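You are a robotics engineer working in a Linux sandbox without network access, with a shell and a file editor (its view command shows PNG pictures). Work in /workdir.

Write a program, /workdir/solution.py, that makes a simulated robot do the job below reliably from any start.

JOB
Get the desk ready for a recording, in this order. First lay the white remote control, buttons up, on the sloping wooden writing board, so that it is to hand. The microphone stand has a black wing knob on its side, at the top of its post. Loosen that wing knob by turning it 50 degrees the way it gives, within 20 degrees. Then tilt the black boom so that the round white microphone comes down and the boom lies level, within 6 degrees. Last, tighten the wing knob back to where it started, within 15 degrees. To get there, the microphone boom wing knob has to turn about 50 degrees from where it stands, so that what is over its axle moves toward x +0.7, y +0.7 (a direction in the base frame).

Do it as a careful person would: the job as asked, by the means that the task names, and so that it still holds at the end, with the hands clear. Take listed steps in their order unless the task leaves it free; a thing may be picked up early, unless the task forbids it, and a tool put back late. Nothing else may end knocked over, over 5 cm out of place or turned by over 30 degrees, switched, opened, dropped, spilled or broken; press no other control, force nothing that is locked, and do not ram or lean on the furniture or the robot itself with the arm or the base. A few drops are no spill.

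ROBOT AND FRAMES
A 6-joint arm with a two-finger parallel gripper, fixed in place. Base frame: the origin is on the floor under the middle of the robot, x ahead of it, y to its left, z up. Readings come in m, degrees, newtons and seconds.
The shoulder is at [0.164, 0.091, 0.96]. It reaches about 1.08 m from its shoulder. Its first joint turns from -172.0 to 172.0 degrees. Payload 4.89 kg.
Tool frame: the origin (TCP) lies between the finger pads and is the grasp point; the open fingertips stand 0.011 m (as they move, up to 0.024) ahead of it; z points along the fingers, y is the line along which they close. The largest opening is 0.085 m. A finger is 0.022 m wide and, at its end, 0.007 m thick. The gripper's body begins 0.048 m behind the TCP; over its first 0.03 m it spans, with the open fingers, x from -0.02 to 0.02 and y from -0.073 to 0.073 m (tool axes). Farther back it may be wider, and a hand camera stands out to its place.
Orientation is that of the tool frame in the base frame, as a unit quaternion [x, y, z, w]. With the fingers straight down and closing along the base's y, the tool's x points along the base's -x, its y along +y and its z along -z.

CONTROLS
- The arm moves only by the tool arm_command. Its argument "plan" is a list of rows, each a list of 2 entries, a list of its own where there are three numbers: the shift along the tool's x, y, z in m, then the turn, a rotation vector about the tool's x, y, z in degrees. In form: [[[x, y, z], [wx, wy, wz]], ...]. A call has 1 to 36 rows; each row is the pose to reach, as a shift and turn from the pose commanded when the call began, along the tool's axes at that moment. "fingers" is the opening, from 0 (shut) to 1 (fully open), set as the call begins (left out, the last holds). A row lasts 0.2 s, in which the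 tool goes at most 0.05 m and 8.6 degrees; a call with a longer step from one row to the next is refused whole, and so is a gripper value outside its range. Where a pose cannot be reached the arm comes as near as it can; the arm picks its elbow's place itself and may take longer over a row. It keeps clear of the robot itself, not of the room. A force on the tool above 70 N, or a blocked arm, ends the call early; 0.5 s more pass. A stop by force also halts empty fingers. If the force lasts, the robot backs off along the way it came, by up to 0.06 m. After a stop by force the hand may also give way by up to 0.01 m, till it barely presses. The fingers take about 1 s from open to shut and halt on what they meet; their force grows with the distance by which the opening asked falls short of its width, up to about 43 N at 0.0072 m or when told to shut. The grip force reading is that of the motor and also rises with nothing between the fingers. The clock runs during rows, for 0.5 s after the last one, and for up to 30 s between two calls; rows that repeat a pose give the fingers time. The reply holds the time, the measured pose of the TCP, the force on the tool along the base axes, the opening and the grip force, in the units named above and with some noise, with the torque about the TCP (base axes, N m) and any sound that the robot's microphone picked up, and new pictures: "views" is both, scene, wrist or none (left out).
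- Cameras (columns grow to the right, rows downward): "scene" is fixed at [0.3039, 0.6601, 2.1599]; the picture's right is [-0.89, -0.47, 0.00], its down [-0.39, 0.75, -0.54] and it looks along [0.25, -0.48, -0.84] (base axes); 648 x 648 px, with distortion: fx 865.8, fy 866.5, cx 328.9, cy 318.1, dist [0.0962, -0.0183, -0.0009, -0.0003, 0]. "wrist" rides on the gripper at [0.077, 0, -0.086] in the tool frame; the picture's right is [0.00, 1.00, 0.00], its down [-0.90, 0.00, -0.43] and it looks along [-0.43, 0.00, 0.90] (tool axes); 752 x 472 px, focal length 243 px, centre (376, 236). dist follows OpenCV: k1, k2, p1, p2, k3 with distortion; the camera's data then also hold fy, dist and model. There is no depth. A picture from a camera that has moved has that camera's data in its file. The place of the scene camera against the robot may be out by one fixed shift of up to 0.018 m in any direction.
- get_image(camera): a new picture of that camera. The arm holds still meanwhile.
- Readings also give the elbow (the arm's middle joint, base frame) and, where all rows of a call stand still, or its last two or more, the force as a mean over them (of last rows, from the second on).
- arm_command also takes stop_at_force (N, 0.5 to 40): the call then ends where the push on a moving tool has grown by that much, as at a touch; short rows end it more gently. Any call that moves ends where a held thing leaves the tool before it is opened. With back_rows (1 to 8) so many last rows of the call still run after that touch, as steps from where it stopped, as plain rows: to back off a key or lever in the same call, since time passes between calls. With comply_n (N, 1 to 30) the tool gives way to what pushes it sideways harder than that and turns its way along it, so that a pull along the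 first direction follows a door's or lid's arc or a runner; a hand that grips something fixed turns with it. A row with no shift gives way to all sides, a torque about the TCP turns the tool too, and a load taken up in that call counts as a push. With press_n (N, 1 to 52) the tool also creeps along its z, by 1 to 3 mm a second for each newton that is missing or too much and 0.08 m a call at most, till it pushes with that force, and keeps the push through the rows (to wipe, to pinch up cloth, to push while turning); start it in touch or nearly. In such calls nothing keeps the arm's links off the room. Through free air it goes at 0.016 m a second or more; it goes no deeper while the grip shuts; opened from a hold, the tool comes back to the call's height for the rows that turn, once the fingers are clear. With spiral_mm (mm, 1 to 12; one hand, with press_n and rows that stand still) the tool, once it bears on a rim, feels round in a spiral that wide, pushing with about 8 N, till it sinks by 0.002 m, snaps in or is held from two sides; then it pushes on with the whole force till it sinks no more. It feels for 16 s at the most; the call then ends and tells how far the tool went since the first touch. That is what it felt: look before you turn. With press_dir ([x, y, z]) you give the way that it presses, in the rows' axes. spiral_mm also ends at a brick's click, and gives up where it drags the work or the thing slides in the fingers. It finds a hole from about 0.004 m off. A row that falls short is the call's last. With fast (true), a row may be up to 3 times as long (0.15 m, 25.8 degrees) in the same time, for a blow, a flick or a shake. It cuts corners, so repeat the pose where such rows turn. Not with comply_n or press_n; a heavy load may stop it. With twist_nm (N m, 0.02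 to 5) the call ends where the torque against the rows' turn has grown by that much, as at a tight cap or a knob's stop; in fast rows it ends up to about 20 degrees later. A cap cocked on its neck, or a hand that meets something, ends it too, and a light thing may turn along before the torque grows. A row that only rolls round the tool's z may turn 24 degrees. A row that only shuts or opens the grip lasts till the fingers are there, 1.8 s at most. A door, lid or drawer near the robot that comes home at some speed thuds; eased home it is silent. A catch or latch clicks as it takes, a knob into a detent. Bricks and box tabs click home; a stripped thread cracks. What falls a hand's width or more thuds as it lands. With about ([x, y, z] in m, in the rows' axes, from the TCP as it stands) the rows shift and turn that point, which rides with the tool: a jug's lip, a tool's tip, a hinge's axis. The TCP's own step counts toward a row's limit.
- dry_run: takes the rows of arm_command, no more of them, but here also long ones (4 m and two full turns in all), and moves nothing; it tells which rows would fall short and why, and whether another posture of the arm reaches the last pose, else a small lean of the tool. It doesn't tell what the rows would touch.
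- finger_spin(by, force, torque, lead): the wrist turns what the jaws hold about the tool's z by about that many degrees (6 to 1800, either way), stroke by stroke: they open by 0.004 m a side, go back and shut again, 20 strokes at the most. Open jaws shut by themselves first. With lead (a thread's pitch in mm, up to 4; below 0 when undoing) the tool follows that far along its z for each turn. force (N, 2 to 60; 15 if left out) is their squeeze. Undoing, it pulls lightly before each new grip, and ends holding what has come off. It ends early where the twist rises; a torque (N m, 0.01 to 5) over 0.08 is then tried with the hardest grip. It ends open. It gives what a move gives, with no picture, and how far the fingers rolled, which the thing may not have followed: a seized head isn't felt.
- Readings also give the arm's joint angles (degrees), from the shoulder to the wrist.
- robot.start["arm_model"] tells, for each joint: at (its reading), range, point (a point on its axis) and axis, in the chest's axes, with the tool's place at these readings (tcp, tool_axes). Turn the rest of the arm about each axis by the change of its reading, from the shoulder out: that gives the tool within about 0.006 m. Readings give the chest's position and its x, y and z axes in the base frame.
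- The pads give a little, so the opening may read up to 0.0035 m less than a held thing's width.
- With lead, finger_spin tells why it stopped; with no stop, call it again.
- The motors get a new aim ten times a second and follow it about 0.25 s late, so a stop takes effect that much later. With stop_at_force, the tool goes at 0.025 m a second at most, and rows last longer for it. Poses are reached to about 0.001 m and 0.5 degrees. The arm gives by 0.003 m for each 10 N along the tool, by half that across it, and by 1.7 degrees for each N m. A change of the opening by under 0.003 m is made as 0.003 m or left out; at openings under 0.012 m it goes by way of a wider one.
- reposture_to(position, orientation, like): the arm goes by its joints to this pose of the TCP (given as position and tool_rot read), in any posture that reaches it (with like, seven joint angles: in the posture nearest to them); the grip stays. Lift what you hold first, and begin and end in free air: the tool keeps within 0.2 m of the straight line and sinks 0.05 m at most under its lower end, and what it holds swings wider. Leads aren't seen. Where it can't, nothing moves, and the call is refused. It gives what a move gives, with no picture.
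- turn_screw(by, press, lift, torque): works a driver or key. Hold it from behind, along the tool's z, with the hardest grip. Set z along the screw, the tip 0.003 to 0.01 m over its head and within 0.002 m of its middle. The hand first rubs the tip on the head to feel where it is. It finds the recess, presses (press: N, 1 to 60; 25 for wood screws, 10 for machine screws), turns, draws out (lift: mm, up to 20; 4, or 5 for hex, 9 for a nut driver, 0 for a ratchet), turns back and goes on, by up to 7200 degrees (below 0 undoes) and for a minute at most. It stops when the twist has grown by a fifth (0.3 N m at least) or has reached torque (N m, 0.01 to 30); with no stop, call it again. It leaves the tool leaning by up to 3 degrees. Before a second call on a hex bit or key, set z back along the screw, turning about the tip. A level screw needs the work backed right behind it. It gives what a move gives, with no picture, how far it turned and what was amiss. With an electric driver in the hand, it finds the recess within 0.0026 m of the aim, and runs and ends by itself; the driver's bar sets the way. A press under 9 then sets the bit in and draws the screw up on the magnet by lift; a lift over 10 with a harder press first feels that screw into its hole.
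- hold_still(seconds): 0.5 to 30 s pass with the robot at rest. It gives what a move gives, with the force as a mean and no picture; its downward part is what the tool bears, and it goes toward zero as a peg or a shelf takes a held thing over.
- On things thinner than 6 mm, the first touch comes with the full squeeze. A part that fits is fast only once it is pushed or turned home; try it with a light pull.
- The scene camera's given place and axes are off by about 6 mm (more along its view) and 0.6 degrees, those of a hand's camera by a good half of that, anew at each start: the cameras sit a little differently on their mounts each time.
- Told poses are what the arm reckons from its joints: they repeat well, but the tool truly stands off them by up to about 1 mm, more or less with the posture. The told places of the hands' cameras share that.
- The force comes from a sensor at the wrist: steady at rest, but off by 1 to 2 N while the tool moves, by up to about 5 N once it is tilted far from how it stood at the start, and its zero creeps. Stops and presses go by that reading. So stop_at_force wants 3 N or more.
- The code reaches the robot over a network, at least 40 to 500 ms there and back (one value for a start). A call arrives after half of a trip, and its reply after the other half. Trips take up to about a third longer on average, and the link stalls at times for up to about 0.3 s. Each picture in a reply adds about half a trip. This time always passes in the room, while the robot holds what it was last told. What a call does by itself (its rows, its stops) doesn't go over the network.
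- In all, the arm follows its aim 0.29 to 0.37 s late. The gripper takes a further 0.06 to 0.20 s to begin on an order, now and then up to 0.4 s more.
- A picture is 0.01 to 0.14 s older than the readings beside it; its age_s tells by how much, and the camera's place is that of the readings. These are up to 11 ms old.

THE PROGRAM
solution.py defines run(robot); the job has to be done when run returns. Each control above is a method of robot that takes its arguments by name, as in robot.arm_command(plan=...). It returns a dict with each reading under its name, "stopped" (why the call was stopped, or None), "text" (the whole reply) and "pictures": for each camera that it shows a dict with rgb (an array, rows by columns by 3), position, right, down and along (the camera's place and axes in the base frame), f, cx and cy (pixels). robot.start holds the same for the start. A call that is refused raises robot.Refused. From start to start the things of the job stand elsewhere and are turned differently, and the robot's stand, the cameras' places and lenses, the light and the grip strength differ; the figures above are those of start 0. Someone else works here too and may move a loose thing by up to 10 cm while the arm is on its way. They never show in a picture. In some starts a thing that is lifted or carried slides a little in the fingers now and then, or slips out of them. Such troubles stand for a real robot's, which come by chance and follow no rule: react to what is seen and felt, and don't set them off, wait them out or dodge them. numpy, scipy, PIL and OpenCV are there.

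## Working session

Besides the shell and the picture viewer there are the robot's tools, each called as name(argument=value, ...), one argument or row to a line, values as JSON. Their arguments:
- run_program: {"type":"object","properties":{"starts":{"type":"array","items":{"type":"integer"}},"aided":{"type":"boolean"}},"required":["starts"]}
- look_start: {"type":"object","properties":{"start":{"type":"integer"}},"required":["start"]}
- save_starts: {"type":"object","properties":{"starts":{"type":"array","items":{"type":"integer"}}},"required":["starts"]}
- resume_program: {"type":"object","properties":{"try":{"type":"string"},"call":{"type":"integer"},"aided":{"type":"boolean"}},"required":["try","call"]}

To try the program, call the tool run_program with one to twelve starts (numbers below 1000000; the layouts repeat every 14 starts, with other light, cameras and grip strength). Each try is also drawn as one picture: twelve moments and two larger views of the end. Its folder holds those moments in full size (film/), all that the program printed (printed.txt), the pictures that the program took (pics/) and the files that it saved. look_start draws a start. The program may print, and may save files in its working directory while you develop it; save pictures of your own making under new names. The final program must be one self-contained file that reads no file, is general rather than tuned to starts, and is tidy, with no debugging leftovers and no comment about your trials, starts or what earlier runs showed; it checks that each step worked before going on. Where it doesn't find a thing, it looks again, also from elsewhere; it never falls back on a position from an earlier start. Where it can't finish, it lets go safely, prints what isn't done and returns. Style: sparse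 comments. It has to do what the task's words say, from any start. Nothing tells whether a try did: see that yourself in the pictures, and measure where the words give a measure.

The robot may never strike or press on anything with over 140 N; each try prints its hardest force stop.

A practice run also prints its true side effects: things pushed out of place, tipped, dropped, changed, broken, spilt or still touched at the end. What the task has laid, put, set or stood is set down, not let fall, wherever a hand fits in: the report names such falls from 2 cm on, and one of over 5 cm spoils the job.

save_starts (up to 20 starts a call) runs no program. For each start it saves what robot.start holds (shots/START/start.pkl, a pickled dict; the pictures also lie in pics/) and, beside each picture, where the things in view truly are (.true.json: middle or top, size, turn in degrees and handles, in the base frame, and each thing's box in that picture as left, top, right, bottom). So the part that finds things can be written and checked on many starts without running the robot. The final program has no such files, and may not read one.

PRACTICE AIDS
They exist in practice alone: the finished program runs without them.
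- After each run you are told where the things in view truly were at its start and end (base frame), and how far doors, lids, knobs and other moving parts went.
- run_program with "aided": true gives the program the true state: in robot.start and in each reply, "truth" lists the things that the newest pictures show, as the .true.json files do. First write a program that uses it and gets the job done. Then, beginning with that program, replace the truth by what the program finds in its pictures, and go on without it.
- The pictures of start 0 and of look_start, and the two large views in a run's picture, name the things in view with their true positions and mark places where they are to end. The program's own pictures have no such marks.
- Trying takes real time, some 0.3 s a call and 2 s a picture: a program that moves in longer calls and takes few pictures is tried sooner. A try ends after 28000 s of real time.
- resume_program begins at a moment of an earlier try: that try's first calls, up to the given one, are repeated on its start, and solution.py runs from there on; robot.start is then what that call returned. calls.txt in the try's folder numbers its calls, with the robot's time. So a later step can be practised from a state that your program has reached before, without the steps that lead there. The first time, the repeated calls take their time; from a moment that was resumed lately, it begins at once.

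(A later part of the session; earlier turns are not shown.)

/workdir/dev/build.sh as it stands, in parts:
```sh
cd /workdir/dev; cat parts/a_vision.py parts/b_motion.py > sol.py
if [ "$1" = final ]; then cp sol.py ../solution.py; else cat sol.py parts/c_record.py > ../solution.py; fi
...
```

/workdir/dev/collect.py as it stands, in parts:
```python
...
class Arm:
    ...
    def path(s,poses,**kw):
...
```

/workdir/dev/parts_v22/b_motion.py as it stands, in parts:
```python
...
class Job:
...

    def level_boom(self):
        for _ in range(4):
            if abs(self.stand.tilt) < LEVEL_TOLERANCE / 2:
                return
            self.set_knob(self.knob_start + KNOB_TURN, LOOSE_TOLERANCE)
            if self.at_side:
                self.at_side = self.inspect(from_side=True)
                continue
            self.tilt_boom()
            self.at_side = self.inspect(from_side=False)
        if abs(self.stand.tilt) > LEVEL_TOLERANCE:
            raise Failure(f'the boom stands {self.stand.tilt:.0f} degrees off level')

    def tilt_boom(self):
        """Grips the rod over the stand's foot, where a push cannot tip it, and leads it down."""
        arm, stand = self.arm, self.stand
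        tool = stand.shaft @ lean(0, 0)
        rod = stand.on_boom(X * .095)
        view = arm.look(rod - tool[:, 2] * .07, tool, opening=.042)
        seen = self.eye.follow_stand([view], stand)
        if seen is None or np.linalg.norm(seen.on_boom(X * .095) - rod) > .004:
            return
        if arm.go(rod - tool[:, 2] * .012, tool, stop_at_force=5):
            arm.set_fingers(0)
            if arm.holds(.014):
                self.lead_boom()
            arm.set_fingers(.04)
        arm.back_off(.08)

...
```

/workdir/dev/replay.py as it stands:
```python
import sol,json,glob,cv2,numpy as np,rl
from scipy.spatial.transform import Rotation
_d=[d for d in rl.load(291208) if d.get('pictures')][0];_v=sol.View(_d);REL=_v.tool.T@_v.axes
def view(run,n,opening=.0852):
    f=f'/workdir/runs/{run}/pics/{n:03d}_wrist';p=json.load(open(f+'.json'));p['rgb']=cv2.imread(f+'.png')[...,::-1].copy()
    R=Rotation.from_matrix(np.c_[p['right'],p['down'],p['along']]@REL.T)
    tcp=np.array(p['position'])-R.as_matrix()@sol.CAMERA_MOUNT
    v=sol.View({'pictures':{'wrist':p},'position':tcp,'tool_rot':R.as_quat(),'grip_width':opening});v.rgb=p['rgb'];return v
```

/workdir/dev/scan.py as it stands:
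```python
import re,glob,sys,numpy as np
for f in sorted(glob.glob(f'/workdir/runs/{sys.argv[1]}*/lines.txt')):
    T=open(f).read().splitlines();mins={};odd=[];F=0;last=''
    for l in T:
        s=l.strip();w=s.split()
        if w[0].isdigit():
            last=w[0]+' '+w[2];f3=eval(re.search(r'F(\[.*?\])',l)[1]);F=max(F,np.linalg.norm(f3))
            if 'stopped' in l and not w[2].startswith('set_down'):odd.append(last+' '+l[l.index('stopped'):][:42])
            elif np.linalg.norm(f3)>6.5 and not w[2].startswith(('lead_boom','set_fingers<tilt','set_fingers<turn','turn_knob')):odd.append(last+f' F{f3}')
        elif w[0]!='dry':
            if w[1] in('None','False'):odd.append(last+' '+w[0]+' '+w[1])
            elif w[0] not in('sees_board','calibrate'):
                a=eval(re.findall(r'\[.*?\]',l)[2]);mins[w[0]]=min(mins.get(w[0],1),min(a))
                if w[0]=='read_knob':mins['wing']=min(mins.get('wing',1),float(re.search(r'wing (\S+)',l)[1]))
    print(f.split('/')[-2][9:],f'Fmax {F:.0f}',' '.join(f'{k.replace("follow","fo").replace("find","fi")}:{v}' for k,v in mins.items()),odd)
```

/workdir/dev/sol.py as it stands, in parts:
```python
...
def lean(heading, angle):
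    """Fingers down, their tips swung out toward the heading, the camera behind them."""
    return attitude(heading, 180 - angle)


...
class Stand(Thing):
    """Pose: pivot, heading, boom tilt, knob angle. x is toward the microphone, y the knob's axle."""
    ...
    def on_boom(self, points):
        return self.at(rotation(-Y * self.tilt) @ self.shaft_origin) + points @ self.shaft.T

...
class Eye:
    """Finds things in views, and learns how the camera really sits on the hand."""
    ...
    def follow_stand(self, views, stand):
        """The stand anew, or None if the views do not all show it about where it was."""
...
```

View /workdir/dev/o.png

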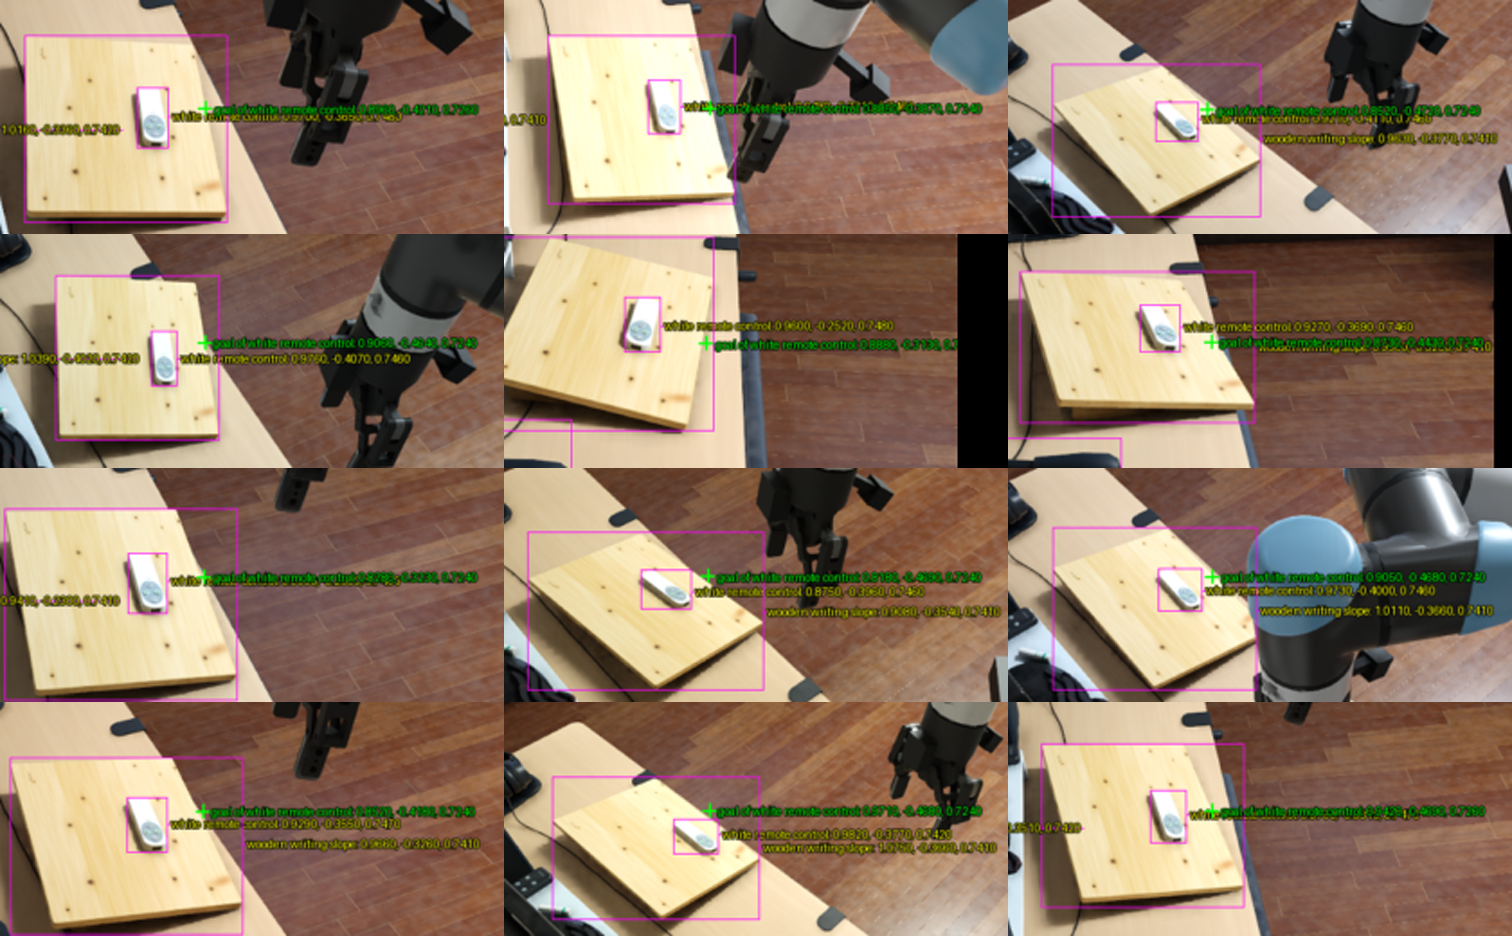

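```bash
cd /workdir/dev && python3 - <<'E'
p='parts/b_motion.py';s=open(p).read()
old="""        if seen is None or np.linalg.norm(seen.on_boom(X * .095) - rod) > .004:
            return
"""
new="""        # From above, only a shift across the fingers shows well, not the rod's height.
        if seen is None or np.linalg.norm((seen.on_boom(X * .095) - rod) @ tool[:, :2]) > .004:
            return
"""
assert old in s;s=s.replace(old,new)
old="""    def level_boom(self):
        for _ in range(4):
"""
new="""    def level_boom(self):
        for _ in range(8):
"""
assert old in s;s=s.replace(old,new)
open(p,'w').write(s)
E
sh build.sh; python3 - <<'E'
import sys;sys.path.insert(0,'/workdir/dev')
from replay import *
E=sol.Eye();E.mount_error=np.array([.0012,-.0018,.0036,0,.1,.1])
run='022_start291208'
for ns,k in (((46,47,49,50),52),((58,60,61,62),64)):
    S=E.follow_stand([view(run,n) for n in ns],sol.Stand([0.6204,0.2652,0.9785,44.9,24.7,49]))
    r=E.follow_stand([view(run,k,.0416)],S);d=r.on_boom(sol.X*.095)-S.on_boom(sol.X*.095)
    print(round(S.tilt,1),round(r.tilt,1),'old gate',round(np.linalg.norm(d)*1e3,1),'new gate',round(np.linalg.norm(d@(S.shaft@sol.lean(0,0))[:,:2])*1e3,1))
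E
for r in 012 013 014 015 016 020 021 023; do python3 scan.py $r; done | cut -c1-150
```

```text
24.4 26.9 old gate 5.0 new gate 1.2
24.7 27.6 old gate 5.6 new gate 1.0
1001 Fmax 17 fi_stand:0.7 fi_board:0.62 fi_remote:0.86 fo_remote:0.63 fo_stand:0.54 read_knob:0.54 wing:0.88 ['19 look_back<lay_remote sees_board Fals
10079 Fmax 18 fi_stand:0.79 fi_board:0.69 fi_remote:0.88 fo_remote:0.62 fo_stand:0.55 read_knob:0.55 wing:0.87 []
11093 Fmax 19 fi_stand:0.83 fi_board:0.66 fi_remote:0.88 fo_remote:0.67 fo_stand:0.57 read_knob:0.57 wing:0.87 []
12101 Fmax 18 fi_stand:0.82 fi_board:0.83 fi_remote:0.89 fo_remote:0.72 fo_stand:0.37 read_knob:0.52 wing:0.87 []
2003 Fmax 19 fi_stand:0.88 fi_board:0.69 fi_remote:0.84 fo_remote:0.72 fo_stand:0.53 read_knob:0.54 wing:0.87 ['8 hop<carry stopped in row 4: the held
3007 Fmax 17 fi_stand:0.95 fi_board:0.86 fi_remote:0.87 fo_remote:0.63 fo_stand:0.54 read_knob:0.54 wing:0.81 []
4013 Fmax 19 fi_stand:0.8 fi_board:0.9 fi_remote:0.88 fo_remote:0.64 fo_stand:0.52 read_knob:0.52 wing:0.91 ['21 measure_stand<approach_stand follow_s
5021 Fmax 18 fi_stand:0.82 fi_board:0.88 fi_remote:0.84 fo_remote:0.61 fo_stand:0.55 read_knob:0.56 wing:0.89 []
6029 Fmax 19 fi_stand:0.79 fi_board:0.99 fi_remote:0.83 fo_remote:0.61 fo_stand:0.47 read_knob:0.47 wing:0.84 []
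7039 Fmax 18 fi_stand:0.95 fi_board:0.7 fi_remote:0.85 fo_remote:0.61 fo_stand:0.52 read_knob:0.53 wing:0.83 []
8053 Fmax 19 fi_stand:0.84 fi_board:0.76 fi_remote:0.86 fo_remote:0.53 fo_stand:0.51 read_knob:0.52 wing:0.84 []
9067 Fmax 20 fi_stand:0.86 fi_board:0.74 fi_remote:0.86 fo_remote:0.7 fo_stand:0.54 read_knob:0.54 wing:0.91 []
0 Fmax 18 fi_stand:0.95 fi_board:0.77 fi_remote:0.85 fo_remote:0.65 fo_stand:0.5 read_knob:0.56 wing:0.87 ['19 look_back<lay_remote sees_board False']
1 Fmax 18 fi_stand:0.86 fi_board:0.78 fi_remote:0.85 fo_remote:0.59 fo_stand:0.48 read_knob:0.55 wing:0.89 ['15 look_back<lay_remote sees_board False'
2 Fmax 17 fi_stand:0.77 fi_board:0.78 fi_remote:0.87 fo_remote:0.62 fo_stand:0.5 read_knob:0.51 wing:0.9 ['1 survey calibrate False', '2 survey calibr
3 Fmax 17 fi_stand:0.85 fi_board:0.78 fi_remote:0.86 fo_remote:0.65 fo_stand:0.43 read_knob:0.57 wing:0.88 ['21 look_back<lay_remote sees_board False'
4 Fmax 18 fi_stand:0.91 fi_board:0.71 fi_remote:0.82 fo_remote:0.62 fo_stand:0.45 read_knob:0.51 wing:0.89 ['19 look_back<lay_remote sees_board False'
5 Fmax 17 fi_stand:0.77 fi_board:0.58 fi_remote:0.77 fo_remote:0.58 fo_stand:0.52 read_knob:0.52 wing:0.9 ['11 hop<carry stopped in row 5: the force o
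0 Fmax 18 fi_stand:0.95 fi_board:0.78 fi_remote:0.87 fo_remote:0.65 fo_stand:0.48 read_knob:0.58 wing:0.91 ['9 hop<carry stopped in row 6: the force o
3 Fmax 17 fi_stand:0.84 fi_board:0.83 fi_remote:0.86 fo_remote:0.62 fo_stand:0.43 read_knob:0.57 wing:0.89 ['11 hop<carry stopped in row 5: the force 
4 Fmax 17 fi_stand:0.89 fi_board:0.73 fi_remote:0.85 fo_remote:0.62 fo_stand:0.48 read_knob:0.52 wing:0.91 ['8 hop<carry stopped in row 6: the force o
5 Fmax 18 fi_stand:0.78 fi_board:0.57 fi_remote:0.82 fo_remote:0.58 fo_stand:0.52 read_knob:0.55 wing:0.89 ['11 hop<carry stopped in row 5: the force 
6 Fmax 17 fi_stand:0.9 fi_board:0.75 fi_remote:0.84 fo_remote:0.65 fo_stand:0.52 read_knob:0.55 wing:0.91 ['9 hop<carry stopped in row 7: the force on
7 Fmax 18 fi_stand:0.73 fi_board:0.7 fi_remote:0.85 fo_remote:0.62 fo_stand:0.43 read_knob:0.54 wing:0.87 ['18 look_back<lay_remote sees_board False']
10 Fmax 18 fi_stand:0.75 fi_board:0.81 fi_remote:0.85 fo_remote:0.57 fo_stand:0.49 read_knob:0.55 wing:0.79 []
11 Fmax 18 fi_stand:0.87 fi_board:0.9 fi_remote:0.69 fo_remote:0.58 fo_stand:0.44 read_knob:0.53 wing:0.86 []
8 Fmax 17 fi_stand:0.79 fi_board:0.82 fi_remote:0.63 fo_remote:0.69 fo_stand:0.52 read_knob:0.55 wing:0.91 []
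9 Fmax 20 fi_stand:0.82 fi_board:0.85 fi_remote:0.86 fo_remote:0.68 fo_stand:0.36 read_knob:0.54 wing:0.91 ['3 grip_remote<lay_remote find_remote None
12 Fmax 17 fi_stand:0.82 fi_board:0.75 fi_remote:0.87 fo_remote:0.66 fo_stand:0.56 read_knob:0.56 wing:0.91 ['18 approach_stand<loosen_knob follow_sta
13 Fmax 19 fi_stand:0.78 fi_board:0.7 fi_remote:0.84 fo_remote:0.66 fo_stand:0.56 read_knob:0.58 wing:0.9 ['1 survey<survey calibrate False', '2 surve
14 Fmax 18 fi_stand:0.92 fi_board:0.65 fi_remote:0.88 fo_remote:0.68 fo_stand:0.52 read_knob:0.57 wing:0.89 ['17 approach_stand<loosen_knob follow_sta
15 Fmax 17 fi_stand:0.81 fi_board:0.72 fi_remote:0.87 fo_remote:0.69 fo_stand:0.4 read_knob:0.57 wing:0.9 ['9 hop<carry stopped in row 8: the held thi
151208 Fmax 18 fi_stand:0.81 fi_board:0.51 fi_remote:0.7 fo_remote:0.59 fo_stand:0.44 read_knob:0.52 wing:0.91 ['3 search<survey find_board None', '4 
10 Fmax 18 fi_stand:0.84 fi_board:0.44 fi_remote:0.75 fo_remote:0.5 fo_stand:0.49 read_knob:0.54 wing:0.84 ['63 search<find_board find_remote None']
13 Fmax 20 fi_stand:0.8 fi_board:0.46 fi_remote:0.69 fo_remote:0.57 fo_stand:0.5 read_knob:0.51 wing:0.91 ['3 search<survey find_board None', '4 searc
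2 Fmax 18 fi_stand:0.78 fi_board:0.59 fi_remote:0.83 fo_remote:0.58 fo_stand:0.53 read_knob:0.55 wing:0.82 []
3 Fmax 17 fi_stand:0.87 fi_board:0.44 fi_remote:0.62 fo_remote:0.54 fo_stand:0.37 read_knob:0.58 wing:0.88 ['8 hop<carry stopped in row 4: the held th
5 Fmax 19 fi_stand:0.77 fi_board:0.59 fi_remote:0.82 fo_remote:0.64 fo_stand:0.45 read_knob:0.52 wing:0.87 ['19 look_back<lay_remote sees_board False'
6 Fmax 17 fi_stand:0.92 fi_board:0.57 fi_remote:0.76 fo_remote:0.57 fo_stand:0.53 read_knob:0.58 wing:0.89 ['17 look_back<lay_remote sees_board False'
291208 Fmax 17 fi_stand:0.8 fi_board:0.85 fi_remote:0.85 fo_remote:0.58 fo_stand:0.46 read_knob:0.49 wing:0.89 []
```

```bash
cd /workdir/runs && python3 - <<'E'
import glob,re
for f in sorted(glob.glob('/workdir/runs/0[12]*/lines.txt')):
    if f.split('/')[-2][:3]<'013':continue
    T=open(f).read().splitlines()
    for i,l in enumerate(T):
        w=l.split()
        if w and w[0]=='follow_stand' and w[1]!='None':
            a=eval(re.findall(r'\[.*?\]',l)[2])
            if min(a)<.44:print(f.split('/')[-2],T[i-1].split()[0:3:2],l.strip(),'||',T[i+2].strip()[13:])
E
```

```text
013_start3 ['38', 'measure_stand<approach_stand'] follow_stand [0.6205, 0.2644, 0.9787] [44.9, 25.0, 0.0] [0.96, 0.43, 0.63] || [0.6205, 0.2643, 0.9786] [44.9, 24.9, 0.0] [0.96, 0.63, 0.63, 0.82]
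014_start3 ['40', 'measure_stand<approach_stand'] follow_stand [0.6205, 0.2645, 0.9789] [44.9, 25.0, 0.0] [0.96, 0.43, 0.61] || [0.6205, 0.2646, 0.9788] [44.9, 24.9, 0.0] [0.96, 0.64, 0.63, 0.81]
014_start7 ['25', 'measure_stand<approach_stand'] follow_stand [0.5501, 0.2642, 0.9788] [44.8, 25.2, 0.0] [0.89, 0.43, 0.54] || [0.5503, 0.2642, 0.9784] [44.8, 25.0, 0.0] [0.96, 0.64, 0.62, 0.81]
015_start9 ['25', 'measure_stand<approach_stand'] follow_stand [0.6206, 0.2646, 0.9788] [44.8, 24.9, 0.0] [0.89, 0.36, 0.56] || [0.6204, 0.2646, 0.9788] [44.8, 24.9, 0.0] [0.96, 0.65, 0.61, 0.83]
016_start15 ['37', 'measure_stand<approach_stand'] follow_stand [0.6564, 0.299, 0.9791] [44.9, 25.0, 0.0] [0.96, 0.4, 0.57] || [0.6564, 0.2991, 0.979] [44.9, 24.9, 0.0] [0.96, 0.65, 0.62, 0.82]
021_start3 ['45', 'measure_stand<approach_stand'] follow_stand [0.6209, 0.2648, 0.9793] [44.8, 25.1, 0.0] [0.96, 0.37, 0.59] || [0.6207, 0.2646, 0.9794] [44.8, 25.2, 0.0] [0.96, 0.65, 0.65, 0.8]
```

run_program(
  starts=[296812,298213,411008,423117,435226,447335,459444,471553,483662,495771,507880,519989],
)

```text
start 296812: the program ran to its end; ended at 182 s after 65 calls; force stops 0; side effects: none; picture: runs/024_start296812/film.png
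truly, at the start (base frame, m): white remote control middle [0.765, -0.016, 0.715], turned 72.0 degrees; wooden writing slope middle [1.009, -0.352, 0.742], turned -53.0 degrees; microphone boom wing knob middle [0.6, 0.285, 0.979], turned to 0.0 degrees (shut 0.0, open 90.0); microphone boom middle [0.639, 0.271, 1.013], turned to 25.0 degrees (shut 0.0, open 35.0); microphone boom swivel middle [0.62, 0.265, 0.977], turned to -0.0 degrees (shut 0.0, open 60.0); microphone lead loop middle [0.715, 0.406, 1.074]; microphone back plug middle [0.734, 0.431, 1.103], turned -45.0 degrees; microphone middle [0.774, 0.393, 1.117], turned to -0.0 degrees (shut 0.0, open 30.0); pop filter middle [0.812, 0.345, 1.127], turned to 0.0 degrees (shut 0.0, open 45.0)
truly, at the end (base frame, m): white remote control middle [0.964, -0.381, 0.748], turned 37.0 degrees; wooden writing slope middle [1.009, -0.352, 0.742], turned -53.0 degrees; microphone boom wing knob middle [0.6, 0.285, 0.979], turned to 1.5 degrees (shut 0.0, open 90.0); microphone boom middle [0.647, 0.28, 1.003], turned to 1.7 degrees (shut 0.0, open 35.0); microphone boom swivel middle [0.62, 0.265, 0.977], turned to 0.1 degrees (shut 0.0, open 60.0)
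truly, parts that move: microphone boom wing knob turns from 0 (shut) to 90 (open) degrees: 0 at the start, 0 to 49.8 on the way, 1.5 at the end; microphone boom turns from 0 (shut) to 35 (open) degrees: 25 at the start, 1.7 to 25 on the way, 1.7 at the end; microphone boom swivel turns from 0 (shut) to 60 (open) degrees: -0 at the start, -0 to 0.2 on the way, 0.1 at the end; microphone turns from 0 (shut) to 30 (open) degrees: -0 at the start, -0.3 to -0 on the way, -0.3 at the end; pop filter turns from 0 (shut) to 45 (open) degrees: 0 at the start, 0 to 0 on the way, 0 at the end; white remote's mode button slides from 0 (shut) to 1 (open) mm: -0 at the start, -0 to -0 on the way, -0 at the end; white remote's cooler button slides from 0 (shut) to 1 (open) mm: -0 at the start, -0 to -0 on the way, -0 at the end; white remote's warmer button slides from 0 (shut) to 1 (open) mm: -0 at the start, -0 to -0 on the way, -0 at the end
The remote lies on the board, the boom is level and the knob is tight.

start 298213: the program ran to its end; ended at 227 s after 84 calls; force stops 0; side effects: none; picture: runs/024_start298213/film.png
truly, at the start (base frame, m): white remote control middle [0.73, -0.051, 0.715], turned 72.0 degrees; wooden writing slope middle [0.996, -0.43, 0.741], turned -42.0 degrees; microphone boom wing knob middle [0.565, 0.25, 0.979], turned to 0.0 degrees (shut 0.0, open 90.0); microphone boom middle [0.603, 0.236, 1.013], turned to 25.0 degrees (shut 0.0, open 35.0); microphone boom swivel middle [0.585, 0.229, 0.977], turned to -0.0 degrees (shut 0.0, open 60.0); pop filter middle [0.776, 0.31, 1.127], turned to 0.0 degrees (shut 0.0, open 45.0); microphone lead loop middle [0.679, 0.371, 1.074]; microphone middle [0.738, 0.358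, 1.117], turned to -0.0 degrees (shut 0.0, open 30.0)
truly, at the end (base frame, m): white remote control middle [0.94, -0.458, 0.745], turned 48.0 degrees; wooden writing slope middle [0.996, -0.43, 0.741], turned -42.0 degrees; microphone boom wing knob middle [0.564, 0.25, 0.979], turned to 0.0 degrees (shut 0.0, open 90.0); microphone boom middle [0.612, 0.245, 1.003], turned to 1.3 degrees (shut 0.0, open 35.0); microphone boom swivel middle [0.585, 0.229, 0.977], turned to 0.1 degrees (shut 0.0, open 60.0); microphone lead loop middle [0.696, 0.388, 0.999]
truly, parts that move: microphone boom wing knob turns from 0 (shut) to 90 (open) degrees: 0 at the start, 0 to 49.2 on the way, 0 at the end; microphone boom turns from 0 (shut) to 35 (open) degrees: 25 at the start, 1.3 to 25 on the way, 1.3 at the end; microphone boom swivel turns from 0 (shut) to 60 (open) degrees: -0 at the start, -0.2 to 0.2 on the way, 0.1 at the end; pop filter turns from 0 (shut) to 45 (open) degrees: 0 at the start, 0 to 0 on the way, 0 at the end; microphone turns from 0 (shut) to 30 (open) degrees: -0 at the start, -0.3 to -0 on the way, -0.3 at the end; white remote's mode button slides from 0 (shut) to 1 (open) mm: -0 at the start, -0 to -0 on the way, -0 at the end; white remote's cooler button slides from 0 (shut) to 1 (open) mm: -0 at the start, -0 to -0 on the way, -0 at the end; white remote's warmer button slides from 0 (shut) to 1 (open) mm: -0 at the start, -0 to -0 on the way, -0 at the end
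The remote lies on the board, the boom is level and the knob is tight.

start 411008: the program ran to its end; ended at 307 s after 120 calls; force stops 0; side effects: none; picture: runs/024_start411008/film.png
truly, at the start (base frame, m): white remote control middle [0.801, 0.02, 0.715], turned 72.0 degrees; wooden writing slope middle [1.075, -0.366, 0.741], turned -45.0 degrees; microphone boom wing knob middle [0.635, 0.32, 0.979], turned to 0.0 degrees (shut 0.0, open 90.0); microphone boom middle [0.674, 0.307, 1.013], turned to 25.0 degrees (shut 0.0, open 35.0)
truly, at the end (base frame, m): white remote control middle [0.996, -0.376, 0.744], turned 44.0 degrees; wooden writing slope middle [1.079, -0.369, 0.741], turned -45.0 degrees; microphone boom wing knob middle [0.635, 0.32, 0.979], turned to 0.0 degrees (shut 0.0, open 90.0); microphone boom middle [0.674, 0.307, 1.013], turned to 25.0 degrees (shut 0.0, open 35.0); microphone boom swivel middle [0.656, 0.3, 0.977], turned to -0.0 degrees (shut 0.0, open 60.0)
truly, parts that move: microphone boom wing knob turns from 0 (shut) to 90 (open) degrees: 0 at the start, 0 to 0 on the way, 0 at the end; microphone boom turns from 0 (shut) to 35 (open) degrees: 25 at the start, 25 to 25 on the way, 25 at the end; microphone boom swivel turns from 0 (shut) to 60 (open) degrees: -0 at the start, -0 to -0 on the way, -0 at the end; white remote's mode button slides from 0 (shut) to 1 (open) mm: -0 at the start, -0 to -0 on the way, -0 at the end; white remote's warmer button slides from 0 (shut) to 1 (open) mm: -0 at the start, -0 to -0 on the way, -0 at the end; white remote's cooler button slides from 0 (shut) to 1 (open) mm: -0 at the start, -0 to -0 on the way, -0 at the end; white remote's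 on button slides from 0 (shut) to 1 (open) mm: -0 at the start, -0 to -0 on the way, -0 at the end; blue key fob's button slides from 0 (shut) to 4 (open) mm: -0 at the start, -0 to -0 on the way, -0 at the end
Stopped: the remote does not come to lie on the board. Not done: lay the remote on the board; loosen the wing knob; level the boom; tighten the wing knob; check that the remote still lies on the board

start 423117: the program ran to its end; ended at 172 s after 66 calls; force stops 0; side effects: none; picture: runs/024_start423117/film.png
truly, at the start (base frame, m): white remote control middle [0.765, -0.016, 0.715], turned 72.0 degrees; wooden writing slope middle [0.966, -0.326, 0.741], turned -51.0 degrees; microphone boom wing knob middle [0.6, 0.285, 0.979], turned to 0.0 degrees (shut 0.0, open 90.0); microphone boom middle [0.639, 0.271, 1.013], turned to 25.0 degrees (shut 0.0, open 35.0); microphone boom swivel middle [0.62, 0.265, 0.977], turned to -0.0 degrees (shut 0.0, open 60.0); microphone lead loop middle [0.715, 0.406, 1.074]; microphone back plug middle [0.734, 0.432, 1.103], turned -45.0 degrees; microphone middle [0.774, 0.394, 1.117], turned to -0.0 degrees (shut 0.0, open 30.0)
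truly, at the end (base frame, m): white remote control middle [0.925, -0.355, 0.746], turned 40.0 degrees; wooden writing slope middle [0.966, -0.326, 0.741], turned -51.0 degrees; microphone boom wing knob middle [0.6, 0.285, 0.979], turned to 0.2 degrees (shut 0.0, open 90.0); microphone boom middle [0.647, 0.28, 1.003], turned to 0.7 degrees (shut 0.0, open 35.0); microphone boom swivel middle [0.62, 0.265, 0.977], turned to 0.2 degrees (shut 0.0, open 60.0)
truly, parts that move: microphone boom wing knob turns from 0 (shut) to 90 (open) degrees: 0 at the start, 0 to 49 on the way, 0.2 at the end; microphone boom turns from 0 (shut) to 35 (open) degrees: 25 at the start, 0.7 to 25 on the way, 0.7 at the end; microphone boom swivel turns from 0 (shut) to 60 (open) degrees: -0 at the start, -0.1 to 0.2 on the way, 0.2 at the end; microphone turns from 0 (shut) to 30 (open) degrees: -0 at the start, -0.3 to -0 on the way, -0.3 at the end; pop filter turns from 0 (shut) to 45 (open) degrees: 0 at the start, 0 to 0 on the way, 0 at the end; white remote's mode button slides from 0 (shut) to 1 (open) mm: -0 at the start, -0 to -0 on the way, -0 at the end; white remote's cooler button slides from 0 (shut) to 1 (open) mm: -0 at the start, -0 to -0 on the way, -0 at the end; white remote's warmer button slides from 0 (shut) to 1 (open) mm: -0 at the start, -0 to -0 on the way, -0 at the end
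The remote lies on the board, the boom is level and the knob is tight.

start 435226: the program ran to its end; ended at 183 s after 66 calls; force stops 0; side effects: none; picture: runs/024_start435226/film.png
truly, at the start (base frame, m): white remote control middle [0.765, -0.016, 0.715], turned 72.0 degrees; wooden writing slope middle [1.011, -0.367, 0.741], turned -46.0 degrees; microphone boom wing knob middle [0.6, 0.285, 0.979], turned to 0.0 degrees (shut 0.0, open 90.0); microphone boom middle [0.639, 0.271, 1.013], turned to 25.0 degrees (shut 0.0, open 35.0)
truly, at the end (base frame, m): white remote control middle [0.972, -0.4, 0.746], turned 44.0 degrees; wooden writing slope middle [1.011, -0.367, 0.741], turned -46.0 degrees; microphone boom wing knob middle [0.6, 0.285, 0.979], turned to 3.3 degrees (shut 0.0, open 90.0); microphone boom middle [0.647, 0.28, 1.003], turned to 1.5 degrees (shut 0.0, open 35.0); microphone boom swivel middle [0.62, 0.265, 0.977], turned to -0.1 degrees (shut 0.0, open 60.0)
truly, parts that move: microphone boom wing knob turns from 0 (shut) to 90 (open) degrees: 0 at the start, 0 to 51.2 on the way, 3.3 at the end; microphone boom turns from 0 (shut) to 35 (open) degrees: 25 at the start, 1.5 to 25 on the way, 1.5 at the end; microphone boom swivel turns from 0 (shut) to 60 (open) degrees: -0 at the start, -0.1 to -0 on the way, -0.1 at the end; pop filter turns from 0 (shut) to 45 (open) degrees: 0 at the start, 0 to 0 on the way, 0 at the end; microphone turns from 0 (shut) to 30 (open) degrees: -0 at the start, -0.3 to -0 on the way, -0.3 at the end; white remote's mode button slides from 0 (shut) to 1 (open) mm: -0 at the start, -0 to -0 on the way, -0 at the end; white remote's cooler button slides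 from 0 (shut) to 1 (open) mm: -0 at the start, -0 to -0 on the way, -0 at the end; white remote's warmer button slides from 0 (shut) to 1 (open) mm: -0 at the start, -0 to -0 on the way, -0 at the end
The remote lies on the board, the boom is level and the knob is tight.

start 447335: the program ran to its end; ended at 191 s after 66 calls; force stops 0; side effects: none; picture: runs/024_start447335/film.png
truly, at the start (base frame, m): white remote control middle [0.695, -0.016, 0.715], turned 72.0 degrees; wooden writing slope middle [0.908, -0.354, 0.741], turned -38.0 degrees; microphone boom wing knob middle [0.529, 0.285, 0.979], turned to 0.0 degrees (shut 0.0, open 90.0); microphone boom middle [0.568, 0.271, 1.013], turned to 25.0 degrees (shut 0.0, open 35.0); microphone boom swivel middle [0.55, 0.265, 0.977], turned to -0.0 degrees (shut 0.0, open 60.0); pop filter middle [0.741, 0.345, 1.127], turned to 0.0 degrees (shut 0.0, open 45.0); microphone lead loop middle [0.644, 0.406, 1.074]; microphone middle [0.703, 0.393, 1.117], turned to -0.0 degrees (shut 0.0, open 30.0); microphone back plug middle [0.664, 0.431, 1.103], turned -45.0 degrees
truly, at the end (base frame, m): white remote control middle [0.878, -0.397, 0.746], turned 52.0 degrees; wooden writing slope middle [0.908, -0.354, 0.741], turned -38.0 degrees; microphone boom wing knob middle [0.529, 0.285, 0.979], turned to 1.2 degrees (shut 0.0, open 90.0); microphone boom middle [0.577, 0.28, 1.003], turned to 1.3 degrees (shut 0.0, open 35.0); microphone boom swivel middle [0.55, 0.265, 0.977], turned to -0.0 degrees (shut 0.0, open 60.0)
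truly, parts that move: microphone boom wing knob turns from 0 (shut) to 90 (open) degrees: 0 at the start, 0 to 50 on the way, 1.2 at the end; microphone boom turns from 0 (shut) to 35 (open) degrees: 25 at the start, 1.3 to 25 on the way, 1.3 at the end; microphone boom swivel turns from 0 (shut) to 60 (open) degrees: -0 at the start, -0 to 0.1 on the way, -0 at the end; pop filter turns from 0 (shut) to 45 (open) degrees: 0 at the start, 0 to 0 on the way, -0 at the end; microphone turns from 0 (shut) to 30 (open) degrees: -0 at the start, -0.3 to -0 on the way, -0.3 at the end; white remote's mode button slides from 0 (shut) to 1 (open) mm: -0 at the start, -0 to -0 on the way, -0 at the end; white remote's cooler button slides from 0 (shut) to 1 (open) mm: -0 at the start, -0 to -0 on the way, -0 at the end; white remote's warmer button slides from 0 (shut) to 1 (open) mm: -0 at the start, -0 to -0 on the way, -0 at the end
The remote lies on the board, the boom is level and the knob is tight.

start 459444: the program ran to its end; ended at 191 s after 66 calls; force stops 0; side effects: none; picture: runs/024_start459444/film.png
truly, at the start (base frame, m): white remote control middle [0.765, 0.055, 0.715], turned 72.0 degrees; wooden writing slope middle [0.941, -0.23, 0.741], turned -51.0 degrees; microphone boom wing knob middle [0.6, 0.356, 0.979], turned to 0.0 degrees (shut 0.0, open 90.0); microphone boom middle [0.639, 0.342, 1.013], turned to 25.0 degrees (shut 0.0, open 35.0)
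truly, at the end (base frame, m): white remote control middle [0.901, -0.263, 0.746], turned 40.0 degrees; wooden writing slope middle [0.941, -0.23, 0.741], turned -51.0 degrees; microphone boom wing knob middle [0.6, 0.356, 0.979], turned to 1.6 degrees (shut 0.0, open 90.0); microphone boom middle [0.647, 0.351, 1.003], turned to 0.6 degrees (shut 0.0, open 35.0); microphone boom swivel middle [0.62, 0.336, 0.977], turned to -0.1 degrees (shut 0.0, open 60.0)
truly, parts that move: microphone boom wing knob turns from 0 (shut) to 90 (open) degrees: 0 at the start, 0 to 49.7 on the way, 1.6 at the end; microphone boom turns from 0 (shut) to 35 (open) degrees: 25 at the start, 0.6 to 25 on the way, 0.6 at the end; microphone boom swivel turns from 0 (shut) to 60 (open) degrees: -0 at the start, -0.2 to -0 on the way, -0.1 at the end; white remote's mode button slides from 0 (shut) to 1 (open) mm: -0 at the start, -0 to -0 on the way, -0 at the end; white remote's warmer button slides from 0 (shut) to 1 (open) mm: -0 at the start, -0 to -0 on the way, -0 at the end; white remote's cooler button slides from 0 (shut) to 1 (open) mm: -0 at the start, -0 to -0 on the way, -0 at the end; white remote's on button slides from 0 (shut) to 1 (open) mm: -0 at the start, -0 to -0 on the way, -0 at the end; blue key fob's button slides from 0 (shut) to 4 (open) mm: -0 at the start, -0 to -0 on the way, -0 at the end
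The remote lies on the board, the boom is level and the knob is tight.

start 471553: the program ran to its end; ended at 202 s after 67 calls; force stops 0; side effects: none; picture: runs/024_start471553/film.png
truly, at the start (base frame, m): white remote control middle [0.73, 0.02, 0.715], turned 72.0 degrees; wooden writing slope middle [0.956, -0.322, 0.741], turned -35.0 degrees; microphone boom wing knob middle [0.564, 0.32, 0.979], turned to 0.0 degrees (shut 0.0, open 90.0); microphone boom middle [0.603, 0.307, 1.013], turned to 25.0 degrees (shut 0.0, open 35.0); microphone boom swivel middle [0.585, 0.3, 0.977], turned to -0.0 degrees (shut 0.0, open 60.0)
truly, at the end (base frame, m): white remote control middle [0.924, -0.36, 0.747], turned 54.0 degrees; wooden writing slope middle [0.956, -0.322, 0.741], turned -35.0 degrees; microphone boom wing knob middle [0.564, 0.32, 0.979], turned to 0.8 degrees (shut 0.0, open 90.0); microphone boom middle [0.612, 0.315, 1.003], turned to 1.3 degrees (shut 0.0, open 35.0); microphone boom swivel middle [0.585, 0.3, 0.977], turned to 0.0 degrees (shut 0.0, open 60.0)
truly, parts that move: microphone boom wing knob turns from 0 (shut) to 90 (open) degrees: 0 at the start, 0 to 50 on the way, 0.8 at the end; microphone boom turns from 0 (shut) to 35 (open) degrees: 25 at the start, 1.3 to 25 on the way, 1.3 at the end; microphone boom swivel turns from 0 (shut) to 60 (open) degrees: -0 at the start, -0.2 to 0.1 on the way, 0 at the end; pop filter turns from 0 (shut) to 45 (open) degrees: 0 at the start, 0 to 0 on the way, 0 at the end; microphone turns from 0 (shut) to 30 (open) degrees: -0 at the start, -0.3 to -0 on the way, -0.3 at the end; white remote's mode button slides from 0 (shut) to 1 (open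) mm: -0 at the start, -0 to -0 on the way, -0 at the end; white remote's warmer button slides from 0 (shut) to 1 (open) mm: -0 at the start, -0 to -0 on the way, -0 at the end; white remote's cooler button slides from 0 (shut) to 1 (open) mm: -0 at the start, -0 to -0 on the way, -0 at the end
The remote lies on the board, the boom is level and the knob is tight.

start 483662: the program ran to its end; ended at 184 s after 70 calls; force stops 0; side effects: none; picture: runs/024_start483662/film.png
truly, at the start (base frame, m): white remote control middle [0.765, 0.055, 0.715], turned 72.0 degrees; wooden writing slope middle [1.001, -0.219, 0.742], turned -50.0 degrees; microphone boom wing knob middle [0.6, 0.356, 0.979], turned to 0.0 degrees (shut 0.0, open 90.0); microphone boom middle [0.639, 0.342, 1.013], turned to 25.0 degrees (shut 0.0, open 35.0); microphone boom swivel middle [0.62, 0.335, 0.977], turned to -0.0 degrees (shut 0.0, open 60.0)
truly, at the end (base frame, m): white remote control middle [0.958, -0.259, 0.747], turned 41.0 degrees; wooden writing slope middle [1.0, -0.219, 0.742], turned -50.0 degrees; microphone boom wing knob middle [0.6, 0.356, 0.979], turned to 1.3 degrees (shut 0.0, open 90.0); microphone boom middle [0.647, 0.351, 1.003], turned to 0.6 degrees (shut 0.0, open 35.0); microphone boom swivel middle [0.62, 0.336, 0.977], turned to -0.4 degrees (shut 0.0, open 60.0)
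truly, parts that move: microphone boom wing knob turns from 0 (shut) to 90 (open) degrees: 0 at the start, 0 to 50 on the way, 1.3 at the end; microphone boom turns from 0 (shut) to 35 (open) degrees: 25 at the start, 0.6 to 25 on the way, 0.6 at the end; microphone boom swivel turns from 0 (shut) to 60 (open) degrees: -0 at the start, -0.4 to -0 on the way, -0.4 at the end; white remote's mode button slides from 0 (shut) to 1 (open) mm: -0 at the start, -0 to -0 on the way, -0 at the end; white remote's cooler button slides from 0 (shut) to 1 (open) mm: -0 at the start, -0 to -0 on the way, -0 at the end; white remote's warmer button slides from 0 (shut) to 1 (open) mm: -0 at the start, -0 to -0 on the way, -0 at the end; white remote's on button slides from 0 (shut) to 1 (open) mm: -0 at the start, -0 to -0 on the way, -0 at the end; orange key fob's button slides from 0 (shut) to 4 (open) mm: -0 at the start, -0 to -0 on the way, -0 at the end
The remote lies on the board, the boom is level and the knob is tight.

start 495771: the program ran to its end; ended at 179 s after 67 calls; force stops 0; side effects: none; picture: runs/024_start495771/film.png
truly, at the start (base frame, m): white remote control middle [0.765, -0.016, 0.715], turned 72.0 degrees; wooden writing slope middle [1.039, -0.402, 0.742], turned -65.0 degrees; microphone boom wing knob middle [0.6, 0.285, 0.979], turned to 0.0 degrees (shut 0.0, open 90.0); microphone boom middle [0.639, 0.271, 1.013], turned to 25.0 degrees (shut 0.0, open 35.0); microphone boom swivel middle [0.62, 0.265, 0.977], turned to -0.0 degrees (shut 0.0, open 60.0)
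truly, at the end (base frame, m): white remote control middle [0.962, -0.39, 0.745], turned 26.0 degrees; wooden writing slope middle [1.039, -0.402, 0.742], turned -65.0 degrees; microphone boom wing knob middle [0.6, 0.285, 0.979], turned to 0.0 degrees (shut 0.0, open 90.0); microphone boom middle [0.647, 0.28, 1.003], turned to 0.8 degrees (shut 0.0, open 35.0); microphone boom swivel middle [0.62, 0.265, 0.977], turned to -0.4 degrees (shut 0.0, open 60.0)
truly, parts that move: microphone boom wing knob turns from 0 (shut) to 90 (open) degrees: 0 at the start, 0 to 49 on the way, 0 at the end; microphone boom turns from 0 (shut) to 35 (open) degrees: 25 at the start, 0.8 to 25 on the way, 0.8 at the end; microphone boom swivel turns from 0 (shut) to 60 (open) degrees: -0 at the start, -0.4 to -0 on the way, -0.4 at the end; pop filter turns from 0 (shut) to 45 (open) degrees: 0 at the start, 0 to 0 on the way, -0 at the end; microphone turns from 0 (shut) to 30 (open) degrees: -0 at the start, -0.3 to -0 on the way, -0.3 at the end; white remote's mode button slides from 0 (shut) to 1 (open) mm: -0 at the start, -0 to -0 on the way, -0 at the end; white remote's cooler button slides from 0 (shut) to 1 (open) mm: -0 at the start, -0 to -0 on the way, -0 at the end; white remote's warmer button slides from 0 (shut) to 1 (open) mm: -0 at the start, -0 to -0 on the way, -0 at the end
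The remote lies on the board, the boom is level and the knob is tight.

start 507880: the program ran to its end; ended at 192 s after 69 calls; force stops 0; side effects: none; picture: runs/024_start507880/film.png
truly, at the start (base frame, m): white remote control middle [0.73, -0.051, 0.715], turned 72.0 degrees; wooden writing slope middle [0.963, -0.378, 0.741], turned -50.0 degrees; microphone boom wing knob middle [0.565, 0.249, 0.979], turned to 0.0 degrees (shut 0.0, open 90.0); microphone boom middle [0.603, 0.236, 1.013], turned to 25.0 degrees (shut 0.0, open 35.0); microphone boom swivel middle [0.585, 0.229, 0.977], turned to -0.0 degrees (shut 0.0, open 60.0); microphone lead loop middle [0.679, 0.371, 1.074]; microphone back plug middle [0.699, 0.396, 1.103], turned -45.0 degrees; microphone middle [0.738, 0.358, 1.117], turned to -0.0 degrees (shut 0.0, open 30.0); pop filter middle [0.776, 0.31, 1.127], turned to 0.0 degrees (shut 0.0, open 45.0)
truly, at the end (base frame, m): white remote control middle [0.923, -0.411, 0.746], turned 41.0 degrees; wooden writing slope middle [0.963, -0.378, 0.741], turned -50.0 degrees; microphone boom wing knob middle [0.565, 0.25, 0.979], turned to 2.8 degrees (shut 0.0, open 90.0); microphone boom middle [0.612, 0.244, 1.003], turned to 0.8 degrees (shut 0.0, open 35.0); microphone boom swivel middle [0.585, 0.229, 0.977], turned to -0.1 degrees (shut 0.0, open 60.0)
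truly, parts that move: microphone boom wing knob turns from 0 (shut) to 90 (open) degrees: 0 at the start, 0 to 50.1 on the way, 2.8 at the end; microphone boom turns from 0 (shut) to 35 (open) degrees: 25 at the start, 0.8 to 25 on the way, 0.8 at the end; microphone boom swivel turns from 0 (shut) to 60 (open) degrees: -0 at the start, -0.2 to -0 on the way, -0.1 at the end; microphone turns from 0 (shut) to 30 (open) degrees: -0 at the start, -0.3 to -0 on the way, -0.3 at the end; pop filter turns from 0 (shut) to 45 (open) degrees: 0 at the start, 0 to 0 on the way, 0 at the end; white remote's mode button slides from 0 (shut) to 1 (open) mm: -0 at the start, -0 to -0 on the way, -0 at the end; white remote's warmer button slides from 0 (shut) to 1 (open) mm: -0 at the start, -0 to -0 on the way, -0 at the end; white remote's cooler button slides from 0 (shut) to 1 (open) mm: -0 at the start, -0 to -0 on the way, -0 at the end
The remote lies on the board, the boom is level and the knob is tight.

start 519989: the program ran to its end; ended at 183 s after 68 calls; force stops 0; side effects: none; picture: runs/024_start519989/film.png
truly, at the start (base frame, m): white remote control middle [0.801, 0.02, 0.715], turned 72.0 degrees; wooden writing slope middle [0.982, -0.277, 0.741], turned -41.0 degrees; microphone boom wing knob middle [0.635, 0.32, 0.979], turned to 0.0 degrees (shut 0.0, open 90.0); microphone boom middle [0.674, 0.307, 1.013], turned to 25.0 degrees (shut 0.0, open 35.0); microphone boom swivel middle [0.656, 0.3, 0.977], turned to -0.0 degrees (shut 0.0, open 60.0); microphone lead loop middle [0.75, 0.442, 1.074]; microphone back plug middle [0.77, 0.467, 1.103], turned -45.0 degrees; microphone middle [0.809, 0.429, 1.117], turned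 to -0.0 degrees (shut 0.0, open 30.0)
truly, at the end (base frame, m): white remote control middle [0.943, -0.316, 0.746], turned 49.0 degrees; wooden writing slope middle [0.982, -0.277, 0.741], turned -41.0 degrees; microphone boom wing knob middle [0.635, 0.32, 0.979], turned to 0.4 degrees (shut 0.0, open 90.0); microphone boom middle [0.683, 0.315, 1.003], turned to 0.4 degrees (shut 0.0, open 35.0); microphone boom swivel middle [0.656, 0.3, 0.977], turned to -0.6 degrees (shut 0.0, open 60.0)
truly, parts that move: microphone boom wing knob turns from 0 (shut) to 90 (open) degrees: 0 at the start, 0 to 49.8 on the way, 0.4 at the end; microphone boom turns from 0 (shut) to 35 (open) degrees: 25 at the start, 0.4 to 25 on the way, 0.4 at the end; microphone boom swivel turns from 0 (shut) to 60 (open) degrees: -0 at the start, -0.7 to 0.1 on the way, -0.6 at the end; microphone turns from 0 (shut) to 30 (open) degrees: -0 at the start, -0.3 to -0 on the way, -0.3 at the end; white remote's mode button slides from 0 (shut) to 1 (open) mm: -0 at the start, -0 to -0 on the way, -0 at the end; white remote's cooler button slides from 0 (shut) to 1 (open) mm: -0 at the start, -0 to -0 on the way, -0 at the end; white remote's warmer button slides from 0 (shut) to 1 (open) mm: -0 at the start, -0 to -0 on the way, -0 at the end; white remote's on button slides from 0 (shut) to 1 (open) mm: -0 at the start, -0 to -0 on the way, -0 at the end
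The remote lies on the board, the boom is level and the knob is tight.
```

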